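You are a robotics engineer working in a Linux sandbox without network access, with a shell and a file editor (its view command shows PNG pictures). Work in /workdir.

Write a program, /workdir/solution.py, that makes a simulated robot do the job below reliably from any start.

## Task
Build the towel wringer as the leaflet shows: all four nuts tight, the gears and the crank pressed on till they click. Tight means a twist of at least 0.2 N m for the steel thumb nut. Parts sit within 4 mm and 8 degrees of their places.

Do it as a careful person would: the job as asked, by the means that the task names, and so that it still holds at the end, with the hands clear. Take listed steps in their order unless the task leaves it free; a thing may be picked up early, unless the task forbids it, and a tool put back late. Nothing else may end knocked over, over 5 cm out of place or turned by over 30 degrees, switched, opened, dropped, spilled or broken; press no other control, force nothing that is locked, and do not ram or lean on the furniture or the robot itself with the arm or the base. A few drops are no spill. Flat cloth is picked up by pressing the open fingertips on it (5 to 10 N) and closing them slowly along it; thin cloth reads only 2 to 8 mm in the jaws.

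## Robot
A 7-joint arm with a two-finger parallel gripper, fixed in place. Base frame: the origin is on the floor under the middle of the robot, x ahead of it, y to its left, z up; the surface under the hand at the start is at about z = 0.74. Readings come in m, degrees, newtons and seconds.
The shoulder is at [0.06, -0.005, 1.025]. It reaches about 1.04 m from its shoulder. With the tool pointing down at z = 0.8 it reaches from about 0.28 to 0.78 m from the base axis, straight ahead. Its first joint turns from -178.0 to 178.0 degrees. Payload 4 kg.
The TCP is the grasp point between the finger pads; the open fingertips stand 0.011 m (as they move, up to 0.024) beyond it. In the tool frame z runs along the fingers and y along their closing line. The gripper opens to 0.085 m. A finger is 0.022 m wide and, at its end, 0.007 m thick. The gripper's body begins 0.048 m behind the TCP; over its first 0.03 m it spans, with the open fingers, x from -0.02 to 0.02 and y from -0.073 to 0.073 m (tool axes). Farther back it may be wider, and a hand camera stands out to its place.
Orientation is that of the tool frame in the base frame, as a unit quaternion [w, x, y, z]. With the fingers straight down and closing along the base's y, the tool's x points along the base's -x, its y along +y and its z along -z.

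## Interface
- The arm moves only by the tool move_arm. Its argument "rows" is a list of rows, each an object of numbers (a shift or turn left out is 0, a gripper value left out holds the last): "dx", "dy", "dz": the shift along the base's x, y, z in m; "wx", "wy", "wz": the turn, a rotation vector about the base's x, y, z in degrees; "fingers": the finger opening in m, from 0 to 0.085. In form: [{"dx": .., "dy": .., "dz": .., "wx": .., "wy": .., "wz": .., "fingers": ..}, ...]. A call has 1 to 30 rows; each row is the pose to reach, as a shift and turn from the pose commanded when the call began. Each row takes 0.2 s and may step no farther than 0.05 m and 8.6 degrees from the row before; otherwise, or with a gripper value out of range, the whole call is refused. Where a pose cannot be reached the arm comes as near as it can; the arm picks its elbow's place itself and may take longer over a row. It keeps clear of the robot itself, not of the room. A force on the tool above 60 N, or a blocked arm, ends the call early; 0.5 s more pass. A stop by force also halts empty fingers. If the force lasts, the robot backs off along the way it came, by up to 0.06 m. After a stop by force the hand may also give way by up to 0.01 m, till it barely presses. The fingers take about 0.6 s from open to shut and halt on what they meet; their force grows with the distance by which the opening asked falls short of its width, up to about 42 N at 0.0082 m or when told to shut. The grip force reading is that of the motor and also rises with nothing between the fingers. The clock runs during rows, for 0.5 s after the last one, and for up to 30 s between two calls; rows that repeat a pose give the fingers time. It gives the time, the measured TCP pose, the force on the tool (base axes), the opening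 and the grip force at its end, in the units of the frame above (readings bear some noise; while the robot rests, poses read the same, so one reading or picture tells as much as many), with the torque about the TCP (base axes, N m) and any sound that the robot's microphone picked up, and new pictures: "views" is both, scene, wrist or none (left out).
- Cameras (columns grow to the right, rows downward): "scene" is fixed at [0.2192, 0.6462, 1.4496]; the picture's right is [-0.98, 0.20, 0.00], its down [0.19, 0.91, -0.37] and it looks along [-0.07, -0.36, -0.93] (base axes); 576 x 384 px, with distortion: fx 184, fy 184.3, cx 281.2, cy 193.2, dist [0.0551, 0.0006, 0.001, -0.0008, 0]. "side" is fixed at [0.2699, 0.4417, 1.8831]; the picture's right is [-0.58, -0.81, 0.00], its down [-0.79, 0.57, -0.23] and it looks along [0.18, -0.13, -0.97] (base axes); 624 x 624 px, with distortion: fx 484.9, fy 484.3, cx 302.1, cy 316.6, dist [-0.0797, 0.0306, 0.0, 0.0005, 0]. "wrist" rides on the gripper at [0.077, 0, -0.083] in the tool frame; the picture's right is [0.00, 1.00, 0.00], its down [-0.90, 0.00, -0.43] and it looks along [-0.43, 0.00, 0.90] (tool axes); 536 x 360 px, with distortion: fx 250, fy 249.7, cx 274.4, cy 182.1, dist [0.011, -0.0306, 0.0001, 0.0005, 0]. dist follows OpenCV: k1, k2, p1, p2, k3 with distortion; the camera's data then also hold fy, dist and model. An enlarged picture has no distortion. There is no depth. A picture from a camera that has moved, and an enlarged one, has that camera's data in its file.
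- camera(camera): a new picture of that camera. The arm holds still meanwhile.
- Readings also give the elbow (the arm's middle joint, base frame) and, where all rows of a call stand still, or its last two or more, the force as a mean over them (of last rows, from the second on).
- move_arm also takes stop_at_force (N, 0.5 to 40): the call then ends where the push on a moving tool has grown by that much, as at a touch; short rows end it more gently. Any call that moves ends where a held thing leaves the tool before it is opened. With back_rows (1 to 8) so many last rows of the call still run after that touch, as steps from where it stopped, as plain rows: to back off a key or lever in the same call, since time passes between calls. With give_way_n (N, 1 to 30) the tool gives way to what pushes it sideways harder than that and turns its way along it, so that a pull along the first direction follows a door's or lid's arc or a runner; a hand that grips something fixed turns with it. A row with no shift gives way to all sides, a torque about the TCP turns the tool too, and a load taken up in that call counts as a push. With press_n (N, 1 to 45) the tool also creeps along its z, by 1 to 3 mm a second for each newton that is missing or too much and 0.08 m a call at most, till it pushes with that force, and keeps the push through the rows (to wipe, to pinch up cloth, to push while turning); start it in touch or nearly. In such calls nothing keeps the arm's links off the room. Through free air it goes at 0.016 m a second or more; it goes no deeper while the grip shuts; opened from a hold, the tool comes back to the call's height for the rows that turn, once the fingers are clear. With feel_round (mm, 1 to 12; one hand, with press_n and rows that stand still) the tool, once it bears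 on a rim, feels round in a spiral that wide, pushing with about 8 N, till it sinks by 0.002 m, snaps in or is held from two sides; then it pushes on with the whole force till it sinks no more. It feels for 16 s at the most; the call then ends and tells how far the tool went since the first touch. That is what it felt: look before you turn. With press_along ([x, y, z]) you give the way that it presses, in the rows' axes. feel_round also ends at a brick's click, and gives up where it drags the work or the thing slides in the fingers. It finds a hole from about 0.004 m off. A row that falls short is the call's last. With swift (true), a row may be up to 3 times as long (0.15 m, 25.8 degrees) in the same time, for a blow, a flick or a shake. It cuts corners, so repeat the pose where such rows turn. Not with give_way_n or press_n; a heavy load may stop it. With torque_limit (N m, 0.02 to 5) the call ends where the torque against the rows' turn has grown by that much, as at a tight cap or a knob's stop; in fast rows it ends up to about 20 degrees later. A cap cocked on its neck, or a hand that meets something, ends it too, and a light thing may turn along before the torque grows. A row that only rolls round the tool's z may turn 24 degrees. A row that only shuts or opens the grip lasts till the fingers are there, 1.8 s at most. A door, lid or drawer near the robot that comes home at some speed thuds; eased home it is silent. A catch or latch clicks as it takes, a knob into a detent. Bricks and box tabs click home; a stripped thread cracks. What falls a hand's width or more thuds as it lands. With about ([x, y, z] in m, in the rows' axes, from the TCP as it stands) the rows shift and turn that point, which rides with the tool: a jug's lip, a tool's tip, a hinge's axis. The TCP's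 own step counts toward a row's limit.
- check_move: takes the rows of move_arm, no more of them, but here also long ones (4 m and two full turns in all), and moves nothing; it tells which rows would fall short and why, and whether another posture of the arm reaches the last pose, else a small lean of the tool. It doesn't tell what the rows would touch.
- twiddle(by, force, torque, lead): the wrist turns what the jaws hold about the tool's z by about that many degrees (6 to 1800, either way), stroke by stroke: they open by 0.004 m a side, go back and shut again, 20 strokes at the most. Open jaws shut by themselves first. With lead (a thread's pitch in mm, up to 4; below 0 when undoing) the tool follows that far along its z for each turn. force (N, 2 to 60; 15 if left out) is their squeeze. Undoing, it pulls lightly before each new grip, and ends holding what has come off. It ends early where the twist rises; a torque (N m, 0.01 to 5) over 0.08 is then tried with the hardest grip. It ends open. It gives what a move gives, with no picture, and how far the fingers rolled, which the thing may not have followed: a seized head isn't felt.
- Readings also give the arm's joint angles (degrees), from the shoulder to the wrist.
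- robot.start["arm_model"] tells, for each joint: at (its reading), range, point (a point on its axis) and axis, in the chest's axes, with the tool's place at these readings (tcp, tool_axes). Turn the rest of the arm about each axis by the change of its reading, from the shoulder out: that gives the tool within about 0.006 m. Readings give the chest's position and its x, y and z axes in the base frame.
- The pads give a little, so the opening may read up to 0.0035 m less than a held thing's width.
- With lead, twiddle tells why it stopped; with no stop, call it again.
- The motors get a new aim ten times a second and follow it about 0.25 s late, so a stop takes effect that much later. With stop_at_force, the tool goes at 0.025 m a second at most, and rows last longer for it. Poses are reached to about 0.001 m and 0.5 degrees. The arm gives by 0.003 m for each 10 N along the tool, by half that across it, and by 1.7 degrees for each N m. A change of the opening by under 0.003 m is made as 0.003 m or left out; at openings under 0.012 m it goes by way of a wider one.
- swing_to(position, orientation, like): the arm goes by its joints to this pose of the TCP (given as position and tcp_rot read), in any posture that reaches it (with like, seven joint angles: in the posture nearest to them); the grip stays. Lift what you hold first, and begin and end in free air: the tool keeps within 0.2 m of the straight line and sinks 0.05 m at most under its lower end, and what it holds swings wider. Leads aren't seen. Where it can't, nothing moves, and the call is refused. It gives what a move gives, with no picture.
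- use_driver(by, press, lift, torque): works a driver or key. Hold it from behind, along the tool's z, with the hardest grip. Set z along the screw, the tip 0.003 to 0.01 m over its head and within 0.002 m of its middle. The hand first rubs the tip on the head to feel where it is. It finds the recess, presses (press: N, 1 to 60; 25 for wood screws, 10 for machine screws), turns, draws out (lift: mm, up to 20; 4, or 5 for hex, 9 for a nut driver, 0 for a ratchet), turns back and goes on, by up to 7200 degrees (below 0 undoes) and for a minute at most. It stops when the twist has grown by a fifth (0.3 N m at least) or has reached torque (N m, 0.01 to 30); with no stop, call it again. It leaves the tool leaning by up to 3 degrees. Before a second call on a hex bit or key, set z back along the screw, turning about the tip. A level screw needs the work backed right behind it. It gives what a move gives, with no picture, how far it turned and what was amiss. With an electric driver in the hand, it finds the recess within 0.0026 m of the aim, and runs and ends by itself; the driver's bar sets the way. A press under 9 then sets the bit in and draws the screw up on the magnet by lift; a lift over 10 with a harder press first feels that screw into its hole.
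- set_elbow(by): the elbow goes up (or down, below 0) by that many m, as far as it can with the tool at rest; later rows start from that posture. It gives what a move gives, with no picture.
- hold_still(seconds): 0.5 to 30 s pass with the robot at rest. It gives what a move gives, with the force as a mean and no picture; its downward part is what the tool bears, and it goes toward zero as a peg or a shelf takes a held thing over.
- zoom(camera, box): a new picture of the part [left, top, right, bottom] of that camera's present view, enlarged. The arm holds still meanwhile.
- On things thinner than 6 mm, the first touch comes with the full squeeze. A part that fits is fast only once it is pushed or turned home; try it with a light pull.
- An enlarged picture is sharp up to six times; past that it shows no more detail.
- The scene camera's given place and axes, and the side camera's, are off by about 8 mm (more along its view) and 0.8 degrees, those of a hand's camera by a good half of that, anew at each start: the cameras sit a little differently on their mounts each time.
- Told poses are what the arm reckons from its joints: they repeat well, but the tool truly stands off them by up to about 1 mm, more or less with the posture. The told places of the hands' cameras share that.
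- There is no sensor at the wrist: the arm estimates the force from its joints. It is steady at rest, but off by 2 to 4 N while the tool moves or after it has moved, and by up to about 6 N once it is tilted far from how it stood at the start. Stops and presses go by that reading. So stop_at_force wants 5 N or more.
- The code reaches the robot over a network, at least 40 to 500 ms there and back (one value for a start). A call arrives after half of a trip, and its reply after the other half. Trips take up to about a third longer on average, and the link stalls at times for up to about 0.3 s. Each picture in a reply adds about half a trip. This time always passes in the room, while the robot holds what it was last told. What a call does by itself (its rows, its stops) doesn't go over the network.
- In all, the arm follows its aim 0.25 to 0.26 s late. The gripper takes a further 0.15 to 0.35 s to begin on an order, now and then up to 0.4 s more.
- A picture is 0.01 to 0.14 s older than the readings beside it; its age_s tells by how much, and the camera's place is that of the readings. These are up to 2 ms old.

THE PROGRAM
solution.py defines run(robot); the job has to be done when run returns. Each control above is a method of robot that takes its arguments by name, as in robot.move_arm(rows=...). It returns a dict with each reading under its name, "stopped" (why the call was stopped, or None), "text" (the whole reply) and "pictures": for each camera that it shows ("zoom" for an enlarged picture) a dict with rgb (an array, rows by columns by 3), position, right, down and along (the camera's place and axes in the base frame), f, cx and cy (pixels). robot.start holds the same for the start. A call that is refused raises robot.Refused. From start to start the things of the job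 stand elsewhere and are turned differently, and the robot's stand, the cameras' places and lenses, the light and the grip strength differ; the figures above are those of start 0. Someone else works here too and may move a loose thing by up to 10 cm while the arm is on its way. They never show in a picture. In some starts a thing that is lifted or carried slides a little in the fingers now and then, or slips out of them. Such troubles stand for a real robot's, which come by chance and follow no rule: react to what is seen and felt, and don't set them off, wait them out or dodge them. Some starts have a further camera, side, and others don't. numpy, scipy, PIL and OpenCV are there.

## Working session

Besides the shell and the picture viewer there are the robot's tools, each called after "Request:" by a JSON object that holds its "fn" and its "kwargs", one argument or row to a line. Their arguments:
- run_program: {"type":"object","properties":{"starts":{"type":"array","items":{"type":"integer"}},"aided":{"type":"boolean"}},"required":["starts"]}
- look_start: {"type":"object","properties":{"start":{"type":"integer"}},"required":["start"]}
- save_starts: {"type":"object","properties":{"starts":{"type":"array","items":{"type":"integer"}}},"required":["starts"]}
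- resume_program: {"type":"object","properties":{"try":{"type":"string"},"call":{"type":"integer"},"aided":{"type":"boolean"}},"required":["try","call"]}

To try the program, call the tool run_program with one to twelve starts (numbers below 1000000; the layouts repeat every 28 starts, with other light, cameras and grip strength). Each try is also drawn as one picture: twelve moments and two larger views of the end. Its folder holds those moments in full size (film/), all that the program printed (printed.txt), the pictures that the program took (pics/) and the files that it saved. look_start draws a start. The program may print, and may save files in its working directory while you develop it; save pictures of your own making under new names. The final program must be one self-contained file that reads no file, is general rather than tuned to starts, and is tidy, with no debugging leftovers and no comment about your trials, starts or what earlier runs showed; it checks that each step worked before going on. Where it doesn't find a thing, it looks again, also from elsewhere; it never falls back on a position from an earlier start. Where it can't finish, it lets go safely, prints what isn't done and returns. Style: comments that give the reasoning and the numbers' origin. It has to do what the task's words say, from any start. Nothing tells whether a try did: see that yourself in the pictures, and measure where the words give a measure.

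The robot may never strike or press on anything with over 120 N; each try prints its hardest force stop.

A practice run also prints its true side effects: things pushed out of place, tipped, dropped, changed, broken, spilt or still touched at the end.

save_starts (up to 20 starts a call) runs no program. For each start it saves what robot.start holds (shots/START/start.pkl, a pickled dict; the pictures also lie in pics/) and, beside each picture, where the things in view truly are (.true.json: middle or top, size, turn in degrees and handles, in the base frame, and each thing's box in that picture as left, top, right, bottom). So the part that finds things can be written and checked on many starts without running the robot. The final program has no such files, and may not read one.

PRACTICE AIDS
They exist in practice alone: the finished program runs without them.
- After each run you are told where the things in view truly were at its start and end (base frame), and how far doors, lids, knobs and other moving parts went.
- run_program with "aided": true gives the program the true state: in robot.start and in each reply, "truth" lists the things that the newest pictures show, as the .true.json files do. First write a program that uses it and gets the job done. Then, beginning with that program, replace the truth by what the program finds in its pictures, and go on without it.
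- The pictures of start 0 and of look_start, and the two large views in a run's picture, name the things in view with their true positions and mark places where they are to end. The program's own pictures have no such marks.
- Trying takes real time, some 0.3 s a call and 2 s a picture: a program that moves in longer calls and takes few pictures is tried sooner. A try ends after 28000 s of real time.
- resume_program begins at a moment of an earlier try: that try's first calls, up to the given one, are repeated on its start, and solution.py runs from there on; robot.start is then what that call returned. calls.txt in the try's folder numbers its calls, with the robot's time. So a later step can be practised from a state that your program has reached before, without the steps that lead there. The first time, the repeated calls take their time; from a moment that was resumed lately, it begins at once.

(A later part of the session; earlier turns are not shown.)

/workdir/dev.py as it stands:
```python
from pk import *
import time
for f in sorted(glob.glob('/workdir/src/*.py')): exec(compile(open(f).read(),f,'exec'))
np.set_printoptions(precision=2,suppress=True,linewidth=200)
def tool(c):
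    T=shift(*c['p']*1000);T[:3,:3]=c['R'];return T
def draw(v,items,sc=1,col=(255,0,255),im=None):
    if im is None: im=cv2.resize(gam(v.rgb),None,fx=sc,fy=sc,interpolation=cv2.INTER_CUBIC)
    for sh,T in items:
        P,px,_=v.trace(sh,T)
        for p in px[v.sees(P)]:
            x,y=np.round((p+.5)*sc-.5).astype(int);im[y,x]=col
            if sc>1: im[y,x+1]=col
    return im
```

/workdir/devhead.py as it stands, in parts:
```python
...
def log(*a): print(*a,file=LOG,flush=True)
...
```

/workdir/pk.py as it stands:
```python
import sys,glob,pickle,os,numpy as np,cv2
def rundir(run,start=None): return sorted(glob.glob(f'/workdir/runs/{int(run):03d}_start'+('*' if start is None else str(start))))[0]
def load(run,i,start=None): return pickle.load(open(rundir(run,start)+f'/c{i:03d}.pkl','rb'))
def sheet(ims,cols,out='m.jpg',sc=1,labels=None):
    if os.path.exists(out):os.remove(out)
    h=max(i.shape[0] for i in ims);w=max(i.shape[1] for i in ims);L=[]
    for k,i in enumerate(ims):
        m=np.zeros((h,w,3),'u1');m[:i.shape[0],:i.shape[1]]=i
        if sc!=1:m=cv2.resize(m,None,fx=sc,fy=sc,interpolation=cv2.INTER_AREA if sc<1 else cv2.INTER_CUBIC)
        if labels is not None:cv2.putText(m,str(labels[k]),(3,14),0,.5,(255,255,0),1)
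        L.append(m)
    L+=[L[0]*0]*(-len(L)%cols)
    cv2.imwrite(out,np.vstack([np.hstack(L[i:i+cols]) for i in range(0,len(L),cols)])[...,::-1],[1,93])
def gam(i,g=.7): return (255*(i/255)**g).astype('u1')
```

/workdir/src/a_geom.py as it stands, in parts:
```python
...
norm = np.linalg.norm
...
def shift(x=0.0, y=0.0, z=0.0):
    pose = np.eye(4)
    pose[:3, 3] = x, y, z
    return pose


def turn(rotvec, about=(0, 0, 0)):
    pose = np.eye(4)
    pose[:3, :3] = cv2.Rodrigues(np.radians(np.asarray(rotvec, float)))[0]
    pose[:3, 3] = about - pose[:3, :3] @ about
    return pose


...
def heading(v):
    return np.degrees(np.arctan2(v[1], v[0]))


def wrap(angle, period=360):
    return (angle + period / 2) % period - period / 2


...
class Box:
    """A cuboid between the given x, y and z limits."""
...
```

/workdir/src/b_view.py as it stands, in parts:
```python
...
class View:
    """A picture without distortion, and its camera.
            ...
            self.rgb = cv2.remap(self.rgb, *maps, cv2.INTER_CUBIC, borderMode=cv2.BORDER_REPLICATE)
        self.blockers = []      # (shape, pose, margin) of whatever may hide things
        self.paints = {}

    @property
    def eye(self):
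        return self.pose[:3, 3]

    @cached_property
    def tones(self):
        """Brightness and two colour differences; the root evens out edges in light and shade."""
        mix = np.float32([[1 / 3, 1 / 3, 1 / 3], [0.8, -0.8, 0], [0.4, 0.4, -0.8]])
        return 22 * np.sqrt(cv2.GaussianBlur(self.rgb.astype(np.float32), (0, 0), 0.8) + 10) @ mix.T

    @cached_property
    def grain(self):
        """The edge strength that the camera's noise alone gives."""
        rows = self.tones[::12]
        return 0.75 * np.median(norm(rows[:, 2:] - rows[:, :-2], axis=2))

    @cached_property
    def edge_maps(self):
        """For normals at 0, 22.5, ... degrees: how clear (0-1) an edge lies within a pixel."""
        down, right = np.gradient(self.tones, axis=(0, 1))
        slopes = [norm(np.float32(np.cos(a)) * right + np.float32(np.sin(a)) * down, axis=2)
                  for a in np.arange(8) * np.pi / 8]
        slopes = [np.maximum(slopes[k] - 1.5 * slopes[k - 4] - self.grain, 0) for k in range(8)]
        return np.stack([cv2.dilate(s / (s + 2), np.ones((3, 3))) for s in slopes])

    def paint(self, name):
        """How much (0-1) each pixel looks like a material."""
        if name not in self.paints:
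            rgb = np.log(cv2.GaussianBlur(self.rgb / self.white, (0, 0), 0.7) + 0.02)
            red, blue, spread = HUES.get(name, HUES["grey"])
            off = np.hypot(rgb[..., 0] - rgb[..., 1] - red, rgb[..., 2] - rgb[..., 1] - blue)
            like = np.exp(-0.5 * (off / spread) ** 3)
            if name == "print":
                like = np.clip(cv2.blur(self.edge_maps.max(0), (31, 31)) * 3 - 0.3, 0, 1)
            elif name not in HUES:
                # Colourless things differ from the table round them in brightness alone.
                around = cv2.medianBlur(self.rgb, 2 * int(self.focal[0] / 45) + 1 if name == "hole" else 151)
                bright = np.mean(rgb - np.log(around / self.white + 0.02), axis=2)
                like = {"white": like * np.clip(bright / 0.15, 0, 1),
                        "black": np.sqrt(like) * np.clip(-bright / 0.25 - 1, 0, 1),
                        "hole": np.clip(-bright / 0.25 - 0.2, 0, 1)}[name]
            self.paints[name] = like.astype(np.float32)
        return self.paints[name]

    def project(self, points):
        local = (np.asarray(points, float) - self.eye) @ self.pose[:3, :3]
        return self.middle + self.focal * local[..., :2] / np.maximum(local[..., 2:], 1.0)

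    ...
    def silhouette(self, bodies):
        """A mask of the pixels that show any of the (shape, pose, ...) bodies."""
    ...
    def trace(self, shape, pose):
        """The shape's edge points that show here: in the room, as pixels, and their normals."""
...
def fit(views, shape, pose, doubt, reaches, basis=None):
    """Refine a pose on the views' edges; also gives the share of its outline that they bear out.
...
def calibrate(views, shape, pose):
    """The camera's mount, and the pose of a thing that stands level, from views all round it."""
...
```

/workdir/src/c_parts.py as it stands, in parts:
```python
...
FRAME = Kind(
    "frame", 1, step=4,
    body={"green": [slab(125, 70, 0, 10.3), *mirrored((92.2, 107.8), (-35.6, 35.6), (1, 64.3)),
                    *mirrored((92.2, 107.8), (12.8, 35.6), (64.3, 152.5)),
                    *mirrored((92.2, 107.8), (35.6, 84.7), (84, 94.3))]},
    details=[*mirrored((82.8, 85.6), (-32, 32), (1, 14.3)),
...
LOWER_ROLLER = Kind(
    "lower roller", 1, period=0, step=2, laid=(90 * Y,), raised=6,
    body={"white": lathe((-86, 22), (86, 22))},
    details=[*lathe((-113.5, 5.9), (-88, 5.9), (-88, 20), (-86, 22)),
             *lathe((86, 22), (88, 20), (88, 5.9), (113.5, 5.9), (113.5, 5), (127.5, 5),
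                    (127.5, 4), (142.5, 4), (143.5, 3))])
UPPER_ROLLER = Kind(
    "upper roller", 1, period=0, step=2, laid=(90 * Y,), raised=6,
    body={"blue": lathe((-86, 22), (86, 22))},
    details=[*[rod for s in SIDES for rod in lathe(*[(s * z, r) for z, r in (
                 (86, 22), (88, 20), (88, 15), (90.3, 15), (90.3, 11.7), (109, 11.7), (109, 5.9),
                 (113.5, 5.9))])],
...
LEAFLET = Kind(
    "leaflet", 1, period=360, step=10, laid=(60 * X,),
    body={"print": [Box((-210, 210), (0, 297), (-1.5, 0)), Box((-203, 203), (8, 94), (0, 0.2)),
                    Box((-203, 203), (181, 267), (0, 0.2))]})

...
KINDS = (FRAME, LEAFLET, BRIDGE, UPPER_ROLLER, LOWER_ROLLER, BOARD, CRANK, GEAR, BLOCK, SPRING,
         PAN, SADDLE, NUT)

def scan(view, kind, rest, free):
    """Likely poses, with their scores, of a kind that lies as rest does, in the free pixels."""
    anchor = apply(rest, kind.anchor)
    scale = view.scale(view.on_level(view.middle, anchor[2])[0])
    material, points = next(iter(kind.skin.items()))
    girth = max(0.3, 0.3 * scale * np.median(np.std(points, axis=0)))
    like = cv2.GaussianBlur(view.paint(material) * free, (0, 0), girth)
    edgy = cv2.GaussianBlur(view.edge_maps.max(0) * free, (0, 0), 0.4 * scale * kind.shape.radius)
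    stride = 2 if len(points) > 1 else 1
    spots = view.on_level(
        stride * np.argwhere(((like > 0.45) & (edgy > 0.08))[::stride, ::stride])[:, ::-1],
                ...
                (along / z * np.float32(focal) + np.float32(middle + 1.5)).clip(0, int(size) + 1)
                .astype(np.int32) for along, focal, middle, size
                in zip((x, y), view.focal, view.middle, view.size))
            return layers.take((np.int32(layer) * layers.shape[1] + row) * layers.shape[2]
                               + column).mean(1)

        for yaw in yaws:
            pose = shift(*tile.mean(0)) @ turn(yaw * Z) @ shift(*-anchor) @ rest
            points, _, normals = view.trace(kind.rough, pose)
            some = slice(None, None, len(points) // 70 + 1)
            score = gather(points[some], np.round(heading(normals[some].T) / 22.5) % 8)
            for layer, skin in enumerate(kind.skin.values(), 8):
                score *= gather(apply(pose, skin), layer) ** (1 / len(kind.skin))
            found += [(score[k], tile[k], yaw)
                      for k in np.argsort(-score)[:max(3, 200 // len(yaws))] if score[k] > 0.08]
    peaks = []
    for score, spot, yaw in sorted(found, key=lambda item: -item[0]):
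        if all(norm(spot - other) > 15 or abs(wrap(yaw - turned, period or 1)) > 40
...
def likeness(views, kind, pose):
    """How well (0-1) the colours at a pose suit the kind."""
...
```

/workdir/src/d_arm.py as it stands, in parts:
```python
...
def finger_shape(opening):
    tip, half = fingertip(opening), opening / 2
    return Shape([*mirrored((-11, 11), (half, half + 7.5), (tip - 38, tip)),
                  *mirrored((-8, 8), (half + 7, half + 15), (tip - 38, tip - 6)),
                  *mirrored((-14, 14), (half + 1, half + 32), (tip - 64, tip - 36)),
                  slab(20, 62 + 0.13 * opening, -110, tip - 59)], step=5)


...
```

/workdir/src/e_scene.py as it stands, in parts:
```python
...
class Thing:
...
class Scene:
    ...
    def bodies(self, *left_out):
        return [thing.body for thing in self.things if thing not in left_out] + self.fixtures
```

```bash
cd /workdir && grep -v '#' runs/010_start0/log.txt runs/010_start17/log.txt; grep -v pic runs/010_start3/log.txt | cut -c1-250; ls runs/010_start3/pics | tr '\n' ' '
```

```text
runs/010_start0/log.txt:25 [0.38, 0.3, 0.25, 0.24]
runs/010_start0/log.txt:-10 [0.27, 0.23, 0.23, 0.2]
runs/010_start0/log.txt:60 [0.36, 0.24, 0.23, 0.23]
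runs/010_start0/log.txt:-45 [0.08]
runs/010_start0/log.txt:95 []
runs/010_start17/log.txt:25 [0.27, 0.18, 0.17, 0.16]
runs/010_start17/log.txt:-10 [0.21, 0.17, 0.16, 0.16]
runs/010_start17/log.txt:60 [0.11, 0.1, 0.1, 0.1]
runs/010_start17/log.txt:-45 [0.13, 0.09]
runs/010_start17/log.txt:95 []
  #1 swing_to {'like': [25.0, -5.15, 0.0, 117.71, 0.0, 32.44, -0.0]} t 8.0 [ 450.1  181.4 1069.3] F [-0.8, 0.6, 1.5] w 85.2 0.1 q [24, -5, 0, 118, 0, 32, 0]  
  #2 move_arm {'rows': 1} t 9.0 [ 450.   181.6 1069.7] F [-0.9, 0.6, 1.6] w 85.2 0.1 q [24, -5, 0, 118, 0, 32, 0]  {'mean force': [-0.84, 0.58, 1.5]}
25 [0.12, 0.11, 0.11, 0.11]
  #4 swing_to {'like': [-10.0, -5.15, 0.0, 117.71, 0.0, 32.44, -0.0]} t 12.6 [ 483.3  -74.7 1070.1] F [-0.5, 1.1, -0.3] w 85.2 0.1 q [-9, -5, 1, 118, 0, 33, 0]  
  #5 move_arm {'rows': 1} t 13.6 [ 483.2  -74.8 1070.1] F [-0.5, 1.1, -0.3] w 85.2 0.1 q [-9, -5, 1, 118, 0, 33, 0]  {'mean force': [-0.53, 1.13, -0.3]}
-10 [0.61, 0.39, 0.37, 0.36]
  #7 swing_to {'like': [21.67, 17.97, 0.0, 105.68, 63.52, 54.87, -47.59]} t 19.6 [ 587.   -34.4 1058. ] F [-0.1, 0.9, 0.3] w 85.2 0.1 q [23, 18, 2, 106, 63, 54, -47]  
infeasible
  #9 swing_to {'like': [-65.1, 17.97, 0.0, 105.68, -63.52, 54.87, 47.59]} t 27.9 [ 466.3 -337.  1058.1] F [0.2, 0.5, 0.8] w 85.2 0.2 q [-64, 18, 1, 106, -64, 55, 48]  
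  #11 swing_to {'like': [-3.25, 29.91, 0.0, 71.07, 30.97, 72.66, -109.29]} t 37.3 [ 611.1 -184.4 1063.1] F [-0.6, -1.0, 0.5] w 85.2 0.0 q [-2, 30, 2, 71, 30, 72, -109]  
  #13 swing_to {'like': [-21.72, 17.69, 0.0, 88.89, -0.0, 42.97, -0.0]} t 44.4 [ 604.6 -216.7 1069.2] F [0.0, 0.6, 0.9] w 85.2 0.0 q [-22, 18, -1, 89, 1, 43, -1]  
  #15 swing_to {'like': [-40.19, 29.91, 0.0, 71.07, -30.97, 72.66, 109.29]} t 51.4 [ 586.7 -245.3 1063.7] F [0.3, -0.6, 0.7] w 85.2 0.0 q [-41, 30, -1, 71, -30, 72, 109]  
mount [-2.1  -2.59  2.35] [ 0.68  0.28 -0.58] F [ 661.84 -236.74  741.43] 148.62243234683174
  #17 swing_to {'like': [22.28, -5.15, 0.0, 117.71, 0.0, 32.44, -0.0]} t 59.2 [ 458.   163.3 1070.1] F [0.6, -0.2, 1.5] w 85.2 0.1 q [19, -5, -3, 117, -1, 33, 1]  
  #19 swing_to {'like': [0.28, -5.15, 0.0, 117.71, 0.0, 32.44, -0.0]} t 61.8 [ 489.8    1.2 1069.5] F [-0.1, -0.9, 0.8] w 85.2 0.1 q [2, -5, 2, 118, -1, 33, 2]  
  #21 swing_to {'like': [-21.72, -5.15, 0.0, 117.71, 0.0, 32.44, -0.0]} t 64.3 [ 458.9 -159.5 1069.8] F [-0.1, 1.5, 0.2] w 85.2 0.0 q [-21, -5, 1, 118, 0, 33, 1]  
  #23 swing_to {'like': [-43.72, -5.15, 0.0, 117.71, 0.0, 32.44, -0.0]} t 66.8 [ 370.4 -297.6 1069.6] F [-1.1, 0.9, 0.4] w 85.2 0.0 q [-39, -5, 4, 118, 1, 32, -1]  
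  #25 swing_to {'like': [-65.72, -5.15, 0.0, 117.71, 0.0, 32.44, -0.0]} t 69.3 [ 236.3 -392.1 1070.2] F [-0.8, 0.3, -0.6] w 85.2 0.0 q [-64, -5, 2, 118, 0, 32, 1]  
  #27 swing_to {'like': [-87.72, -5.15, 0.0, 117.71, 0.0, 32.44, -0.0]} t 71.8 [  76.7 -429.1 1070.2] F [-1.5, 0.7, 0.9] w 85.2 0.0 q [-84, -5, 4, 118, 0, 32, -1]  
  #29 swing_to {'like': [-41.72, 30.35, 0.0, 65.14, 0.0, 54.51, -0.0]} t 75.7 [ 567.7 -452.4 1090.3] F [-0.4, 0.2, 0.1] w 85.2 0.0 q [-42, 30, 0, 65, 0, 54, 0]  
  #31 swing_to {'like': [-21.72, 30.35, 0.0, 65.14, 0.0, 54.51, -0.0]} t 78.1 [ 692.7 -250.2 1090.2] F [-0.1, 1.0, -1.0] w 85.2 0.0 q [-22, 30, 0, 65, 0, 55, 0]  
  #33 swing_to {'like': [-1.72, 30.35, 0.0, 65.14, 0.0, 54.51, -0.0]} t 80.7 [ 739.7  -19.9 1089.8] F [-0.4, -0.4, 0.0] w 85.2 0.0 q [-2, 30, 0, 65, 1, 55, -1]  
000_scene.json 000_scene.png 000_side.json 000_side.png 000_wrist.json 000_wrist.png 004_wrist.json 004_wrist.png 008_wrist.json 008_wrist.png 011_zoom.json 011_zoom.png 014_zoom.json 014_zoom.png 017_zoom.json 017_zoom.png 020_zoom.json 020_zoom.png 023_zoom.json 023_zoom.png 026_wrist.json 026_wrist.png 028_wrist.json 028_wrist.png 031_wrist.json 031_wrist.png 033_wrist.json 033_wrist.png 036_wrist.json 036_wrist.png 038_wrist.json 038_wrist.png 041_wrist.json 041_wrist.png 043_wrist.json 043_wrist.png 046_wrist.json 046_wrist.png 
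```

```bash
cd /workdir && cat >> pk.py <<'E'
def pics(run,start):
    d=rundir(run,start);M=pickle.load(open(d+'/meta.pkl','rb'))
    F=sorted([f for f in glob.glob(d+'/pics/*.png') if ('wrist' in f or 'zoom' in f)],key=lambda f:int(os.path.basename(f).split('_')[0]))[-len(M):]
    class P(dict):
        def __missing__(s,k):
            if k!='rgb':raise KeyError(k)
            return cv2.imread(s['file'])[...,::-1].copy()
    return [P(m,file=f) for m,f in zip(M,F)]
E
cat > t.py <<'E'
from dev import *
O=[]
for s in (0,17):
    c=pics(10,s)[0]
    w0=np.median(cv2.imread(rundir(10,s)+'/pics/000_wrist.png')[60:240,:,::-1].reshape(-1,3),0)
    v=View(c,np.eye(4),w0);v.blockers=[(finger_shape(85),tool(c),8)]
    R=scan(v,FRAME,shift(z=740),~v.silhouette(v.blockers))
    u,w=v.project(R[0][1][:3,3]).astype(int);l=np.log(v.rgb[w-5:w+5,u-5:u+5].mean((0,1))/w0+.02);print(w0,np.median(v.rgb[60:240].reshape(-1,3),0),l[0]-l[1],l[2]-l[1])
    g=lambda a:np.dstack([np.uint8(255*a)]*3)
    O+=[draw(v,[(FRAME.shape,R[0][1])]),np.uint8(np.clip(v.rgb/w0*150,0,255)),g(v.edge_maps.max(0))]
sheet(O,3)
E
python t.py
```

```text
[136. 132. 117.] [136. 131. 115.] -0.2913565894623711 -0.10954179828020891
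[139.  95.  69.] [178. 123.  87.] -0.31049171724162855 -0.16211294773453616
```

View /workdir/m.jpg

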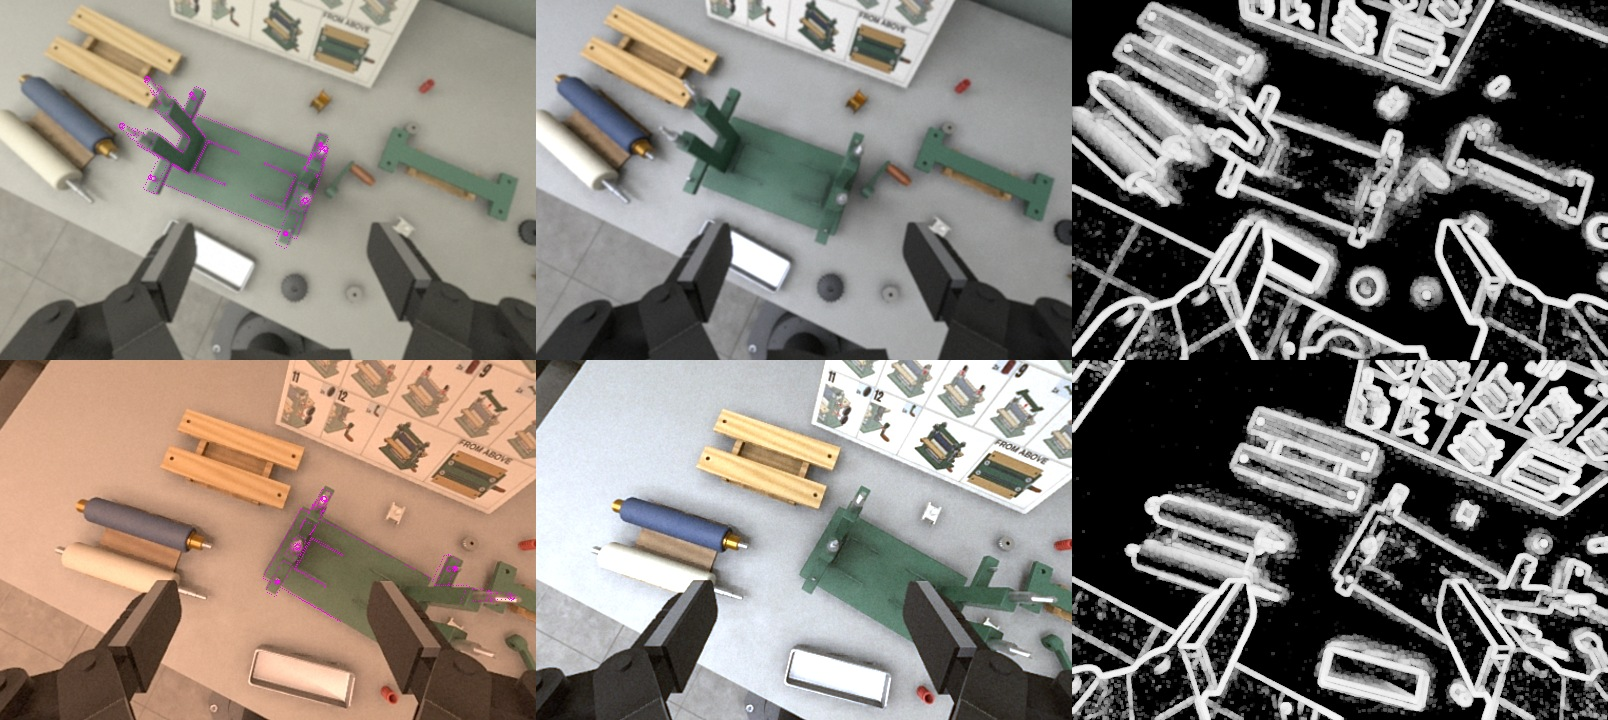

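```bash
cd /workdir && python - <<'E'
s=open('/workdir/src/b_view.py').read()
old=s[s.index("        slopes = [np.maximum(slopes[k] - 1.5"):s.index("    def paint(self")]
s=s.replace(old,'''        maps = []
        for k, slope in enumerate(slopes):
            crest = (slope / (cv2.dilate(slope, np.ones((3, 3))) + 1e-6)) ** 3
            strength = np.maximum(slope - 1.5 * slopes[k - 4] - self.grain, 0)
            maps.append(cv2.dilate(crest * strength / (strength + 1.5), np.ones((3, 3))))
        return np.stack(maps)

''')
open('/workdir/src/b_view.py','w').write(s)
E
cat >> src/c_parts.py <<'E'


def candidates(views, frees, kind, rests):
    """Poses of a kind that the views bear out together, the best first, with their scores."""
    found = []
    guesses = [guess for view, free in zip(views, frees) for rest in rests
               for guess in scan(view, kind, rest, free)]
    for _, guess in sorted(guesses, key=lambda item: -item[0])[:6 + 6 * kind.count]:
        # The rollers' bodies look alike end for end; their shafts tell which way they point.
        ways = (0, 180) if kind in (LOWER_ROLLER, UPPER_ROLLER) else (0,)
        for way in ways:
            pose, support = fit(views, kind.shape, turn(way * Z, guess[:3, 3]) @ guess,
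                                (5, 5, 1, 0.01, 0.01, 8), (5, 3, 2))
            found.append((support * likeness(views, kind, pose), pose))
    return sorted(found, key=lambda item: -item[0])
E
cat > t.py <<'E'
from dev import *
def inventory(V,table):
    sc=Scene();sc.table=table
    for kind in KINDS:
        t=time.time()
        R=candidates(V,[~v.silhouette(v.blockers) for v in V],kind,[shift(z=table)@r for r in kind.laid])
        got=[];S=[]
        for s,T in R:
            th=Thing(kind,T)
            if all(norm(th.centre-o.centre)>15 for o in got):got.append(th);S.append(s)
        for th in got[:kind.count]:
            sc.things.append(th)
            for v in V:v.blockers.append((kind.rough,th.pose,1))
        print('  ',kind.name,np.array(S[:kind.count]),np.array(S[kind.count:][:2]),'%.1fs'%(time.time()-t),end='')
    print()
    return sc
O=[]
for s in map(int,sys.argv[1:]):
    C=[pickle.load(open(f,'rb')) for f in sorted(glob.glob(rundir(9,s)+'/c*.pkl'))]
    C=[c for c in C if c['tag']=='survey']
    white=np.median(C[2]['rgb'][60:240].reshape(-1,3),0)
    V=[View(c,np.eye(4),white) for c in C]
    for v,c in zip(V,C):v.blockers=[(finger_shape(85),tool(c),8)]
    v=V[1]
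    R=scan(v,FRAME,shift(z=740),~v.silhouette(v.blockers))
    m,F=calibrate(V,FRAME.shape,R[0][1]);print(s,m[:3,3],F[:3,3])
    sc=inventory(V,F[2,3])
    for v in V:v.blockers=v.blockers[:1]
    O+=[draw(v,sc.bodies()) for v in V[1:4]]
sheet(O,3)
E
python t.py 3 5 10 14
```

```text
3 [-0.4  -4.18  5.76] [ 664.58 -239.72  738.08]
   frame [0.5] [0.17 0.16] 7.6s   leaflet [0.48] [0.26 0.22] 55.3s   bridge [0.67] [0.13 0.12] 1.2s   upper roller [0.58] [0.28 0.2 ] 2.2s   lower roller [0.44] [0.41 0.28] 11.0s   feed board [0.63 0.58] [0.34 0.33] 1.4s   crank [0.41] [0.26 0.13] 1.0s   gear [0.7  0.68] [0.4  0.33] 0.4s   bearing block [0.51 0.4 ] [] 0.8s   spring [0.57 0.46] [0.03] 0.3s   drip pan [0.57] [0.43 0.39] 9.9s   pressure saddle [0.66 0.46] [0.33 0.32] 1.5s   thumb nut [0.77 0.59 0.58 0.57] [0.4  0.25] 0.8s
5 [ 1.49 -4.24 -0.62] [398.68 478.25 740.5 ]
   frame [0.41] [0.2  0.13] 5.8s   leaflet [0.38] [0.25 0.2 ] 38.3s   bridge [0.6] [0.15 0.12] 1.0s   upper roller [0.57] [0.35 0.25] 2.1s   lower roller [0.51] [0.5 0.5] 12.7s   feed board [0.67 0.63] [0.31 0.29] 1.6s   crank [0.45] [0.12 0.09] 1.0s   gear [0.59 0.59] [0.45 0.  ] 0.4s   bearing block [0.44 0.41] [] 0.9s   spring [0.53 0.39] [0.04 0.02] 0.3s   drip pan [0.35] [0.33 0.31] 9.7s   pressure saddle [0.58 0.49] [0.35 0.28] 1.7s   thumb nut [0.66 0.62 0.49 0.36] [0.34 0.34] 0.9s
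10 [-1.85 -7.94 11.33] [585.67 285.65 738.88]
   frame [0.45] [0.18 0.17] 6.2s   leaflet [0.4] [0.32 0.31] 42.7s   bridge [0.64] [0.14 0.11] 1.1s   upper roller [0.59] [0.29 0.18] 2.4s   lower roller [0.49] [0.46 0.25] 13.7s   feed board [0.59 0.52] [0.28 0.27] 1.5s   crank [0.38] [0.11 0.04] 1.2s   gear [0.73 0.7 ] [0.37 0.32] 0.5s   bearing block [0.51 0.41] [0.22] 0.7s   spring [0.45 0.35] [] 0.2s   drip pan [0.5] [0.34 0.32] 10.5s   pressure saddle [0.5  0.44] [0.3  0.27] 2.2s   thumb nut [0.79 0.56 0.54 0.5 ] [0.36 0.35] 1.0s
14 [ 2.29  2.52 -3.64] [566.1  222.98 739.86]
   frame [0.45] [0.17 0.16] 6.6s   leaflet [0.38] [0.34 0.29] 38.5s   bridge [0.62] [0.2  0.11] 1.2s   upper roller [0.6] [0.35 0.26] 2.6s   lower roller [0.52] [0.5  0.38] 11.5s   feed board [0.67 0.61] [0.47 0.3 ] 1.8s   crank [0.41] [0.21 0.19] 1.0s   gear [0.72 0.72] [0.24 0.16] 0.5s   bearing block [0.39 0.12] [0.] 0.7s   spring [0.5  0.33] [] 0.1s   drip pan [0.5] [0.39 0.35] 9.4s   pressure saddle [0.49 0.44] [0.32 0.3 ] 1.8s   thumb nut [0.78 0.55 0.51 0.5 ] [0.48 0.46] 0.9s
```

View /workdir/m.jpg

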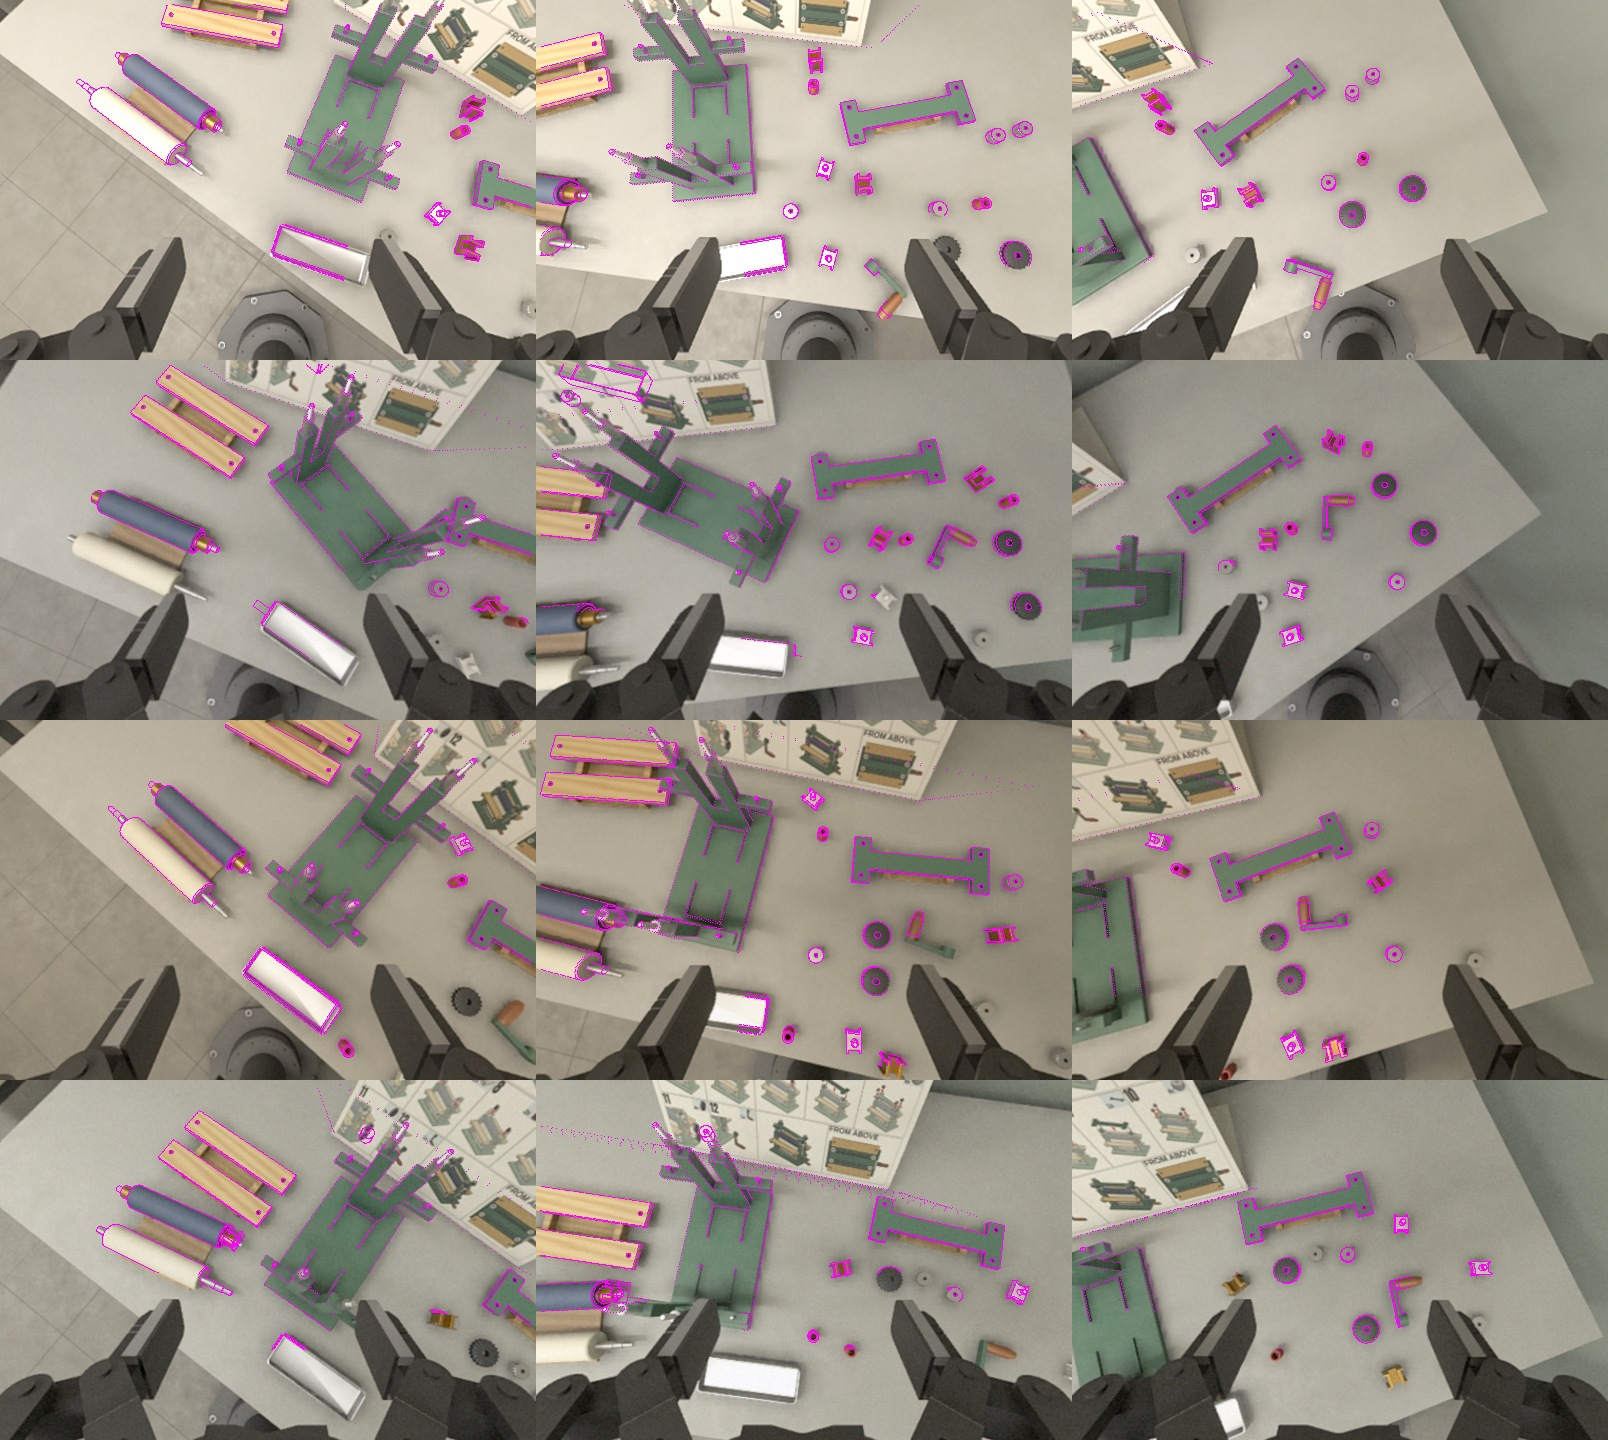

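```bash
cd /workdir && python - <<'E'
s=open('/workdir/src/b_view.py').read()
s=s.replace('''    @cached_property
    def tones(self):''','''    @cached_property
    def halved(self):
        """This view at half the size, in which large things are found sooner."""
        (f, fy), (cx, cy) = self.focal / 2, (self.middle + 0.5) / 2
        picture = dict(zip(("right", "down", "along"), self.pose[:3].T), f=f, fy=fy, cx=cx, cy=cy,
                       rgb=cv2.resize(self.rgb, None, fx=0.5, fy=0.5, interpolation=cv2.INTER_AREA),
                       position=self.eye / 1000)
        return View(picture, np.eye(4), self.white)

    @cached_property
    def tones(self):''')
s=s.replace('''2 * int(self.focal[0] / 45) + 1 if name == "hole" else 151)''','''2 * int(min(self.focal[0] / 45, 100) if name == "hole"
                                                          else self.size[0] / 7) + 1)''')
open('/workdir/src/b_view.py','w').write(s)
s=open('/workdir/src/c_parts.py').read()
s=s.replace('''def scan(view, kind, rest, free):
    """Likely poses, with their scores, of a kind that lies as rest does, in the free pixels."""
''','''def scan(view, kind, rest):
    """Likely poses, with their scores, of a kind that lies as rest does."""
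    blockers = view.blockers
    view = view.halved if kind.shape.radius > 100 else view
    free = ~view.silhouette(blockers)
''')
s=s.replace('''            points, _, normals = view.trace(kind.rough, pose)
''','''            if kind is LEAFLET and abs(wrap(heading(pose[:, 1]) - heading(tile[0]))) > 50:
                continue        # it stands facing the reader
            points, _, normals = view.trace(kind.rough, pose)
''')
s=s.replace('''Box((-203, 203), (181, 267), (0, 0.2))]})''','''Box((-203, 203), (181, 267), (0, 0.2))]},
    skin={"print": np.array([(x, y, 0) for x in range(-175, 176, 25) for y in (25, 70)])})''')
s=s.replace('def candidates(views, frees, kind, rests):','def candidates(views, kind, rests):').replace('''[guess for view, free in zip(views, frees) for rest in rests
               for guess in scan(view, kind, rest, free)]''','''[guess for view in views for rest in rests for guess in scan(view, kind, rest)]''')
old=s[s.index("        # The rollers' bodies look alike"):s.index("    return sorted(found, key=lambda item: -item[0])\n",s.index("def candidates"))]
s=s.replace(old,'''        pose, support = fit(views, kind.shape, guess, (5, 5, 1, 0.01, 0.01, 8), (6, 4, 2))
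        found.append((support * likeness(views, kind, pose), pose))
''')
open('/workdir/src/c_parts.py','w').write(s)
s=open('t.py').read()
s=s.replace("[~v.silhouette(v.blockers) for v in V],","").replace(",~v.silhouette(v.blockers))",")")
open('t.py','w').write(s)
E
python t.py 5 14 15 22
```

```text
5 [ 1.55 -4.28 -0.64] [398.76 478.24 740.5 ]
   frame [0.41] [0.16 0.15] 4.5s   leaflet [0.53] [0.27 0.25] 5.0s   bridge [0.6] [0.26 0.15] 0.6s   upper roller [0.56] [0.32 0.24] 0.9s   lower roller [0.5] [0.5  0.49] 4.0s   feed board [0.67 0.63] [0.29 0.28] 0.8s   crank [0.45] [0.12 0.09] 1.0s   gear [0.59 0.59] [0.44 0.  ] 0.4s   bearing block [0.44 0.41] [] 0.9s   spring [0.53 0.39] [0.04 0.02] 0.4s   drip pan [0.56] [0.44 0.35] 9.3s   pressure saddle [0.58 0.5 ] [0.19 0.08] 1.8s   thumb nut [0.66 0.63 0.49 0.34] [0.34 0.32] 1.1s
14 [ 2.23  2.52 -3.65] [566.06 223.05 739.86]
   frame [0.45] [0.23 0.17] 3.8s   leaflet [0.5] [0.27 0.26] 4.7s   bridge [0.62] [0.2  0.11] 0.6s   upper roller [0.61] [0.32 0.32] 1.3s   lower roller [0.52] [0.5  0.37] 4.1s   feed board [0.67 0.61] [0.3  0.29] 0.9s   crank [0.4] [0.21 0.19] 0.9s   gear [0.72 0.72] [0.33 0.29] 0.4s   bearing block [0.39 0.12] [0.] 0.7s   spring [0.5  0.33] [] 0.1s   drip pan [0.51] [0.5  0.39] 8.4s   pressure saddle [0.49 0.43] [0.42 0.19] 1.7s   thumb nut [0.78 0.55 0.51 0.48] [0.31 0.25] 0.9s
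15 [-2.76 -0.53 -0.08] [346.71 431.46 740.66]
   frame [0.42] [0.14 0.12] 4.6s   leaflet [0.55] [0.43 0.16] 5.1s   bridge [0.66] [0.31 0.25] 0.8s   upper roller [0.59] [0.34] 1.4s   lower roller [0.53] [0.53 0.52] 4.3s   feed board [0.68 0.67] [0.33 0.32] 0.8s   crank [0.45] [0.09 0.09] 1.3s   gear [0.68 0.66] [0.28 0.23] 0.5s   bearing block [0.41 0.34] [0.18 0.08] 0.9s   spring [0.51 0.3 ] [0.05] 0.2s   drip pan [0.55] [0.34 0.31] 10.6s   pressure saddle [0.65 0.44] [0.42 0.16] 2.0s   thumb nut [0.77 0.72 0.52 0.44] [0.39 0.23] 1.0s
22 [ 2.19 -1.98 -5.96] [616.66 236.55 740.17]
   frame [0.41] [0.14 0.12] 4.1s   leaflet [0.63] [0.45 0.26] 4.3s   bridge [0.61] [0.11 0.09] 0.6s   upper roller [0.61] [0.17 0.1 ] 1.1s   lower roller [0.46] [0.44 0.24] 4.8s   feed board [0.64 0.63] [0.48 0.3 ] 1.0s   crank [0.47] [0.11 0.1 ] 1.9s   gear [0.61 0.6 ] [0.24 0.09] 0.6s   bearing block [0.47 0.44] [0.16 0.15] 0.8s   spring [0.46 0.33] [] 0.2s   drip pan [0.59] [0.41 0.4 ] 10.0s   pressure saddle [0.55 0.34] [0.27 0.14] 1.7s   thumb nut [0.54 0.52 0.52 0.47] [0.35 0.25] 0.9s
```

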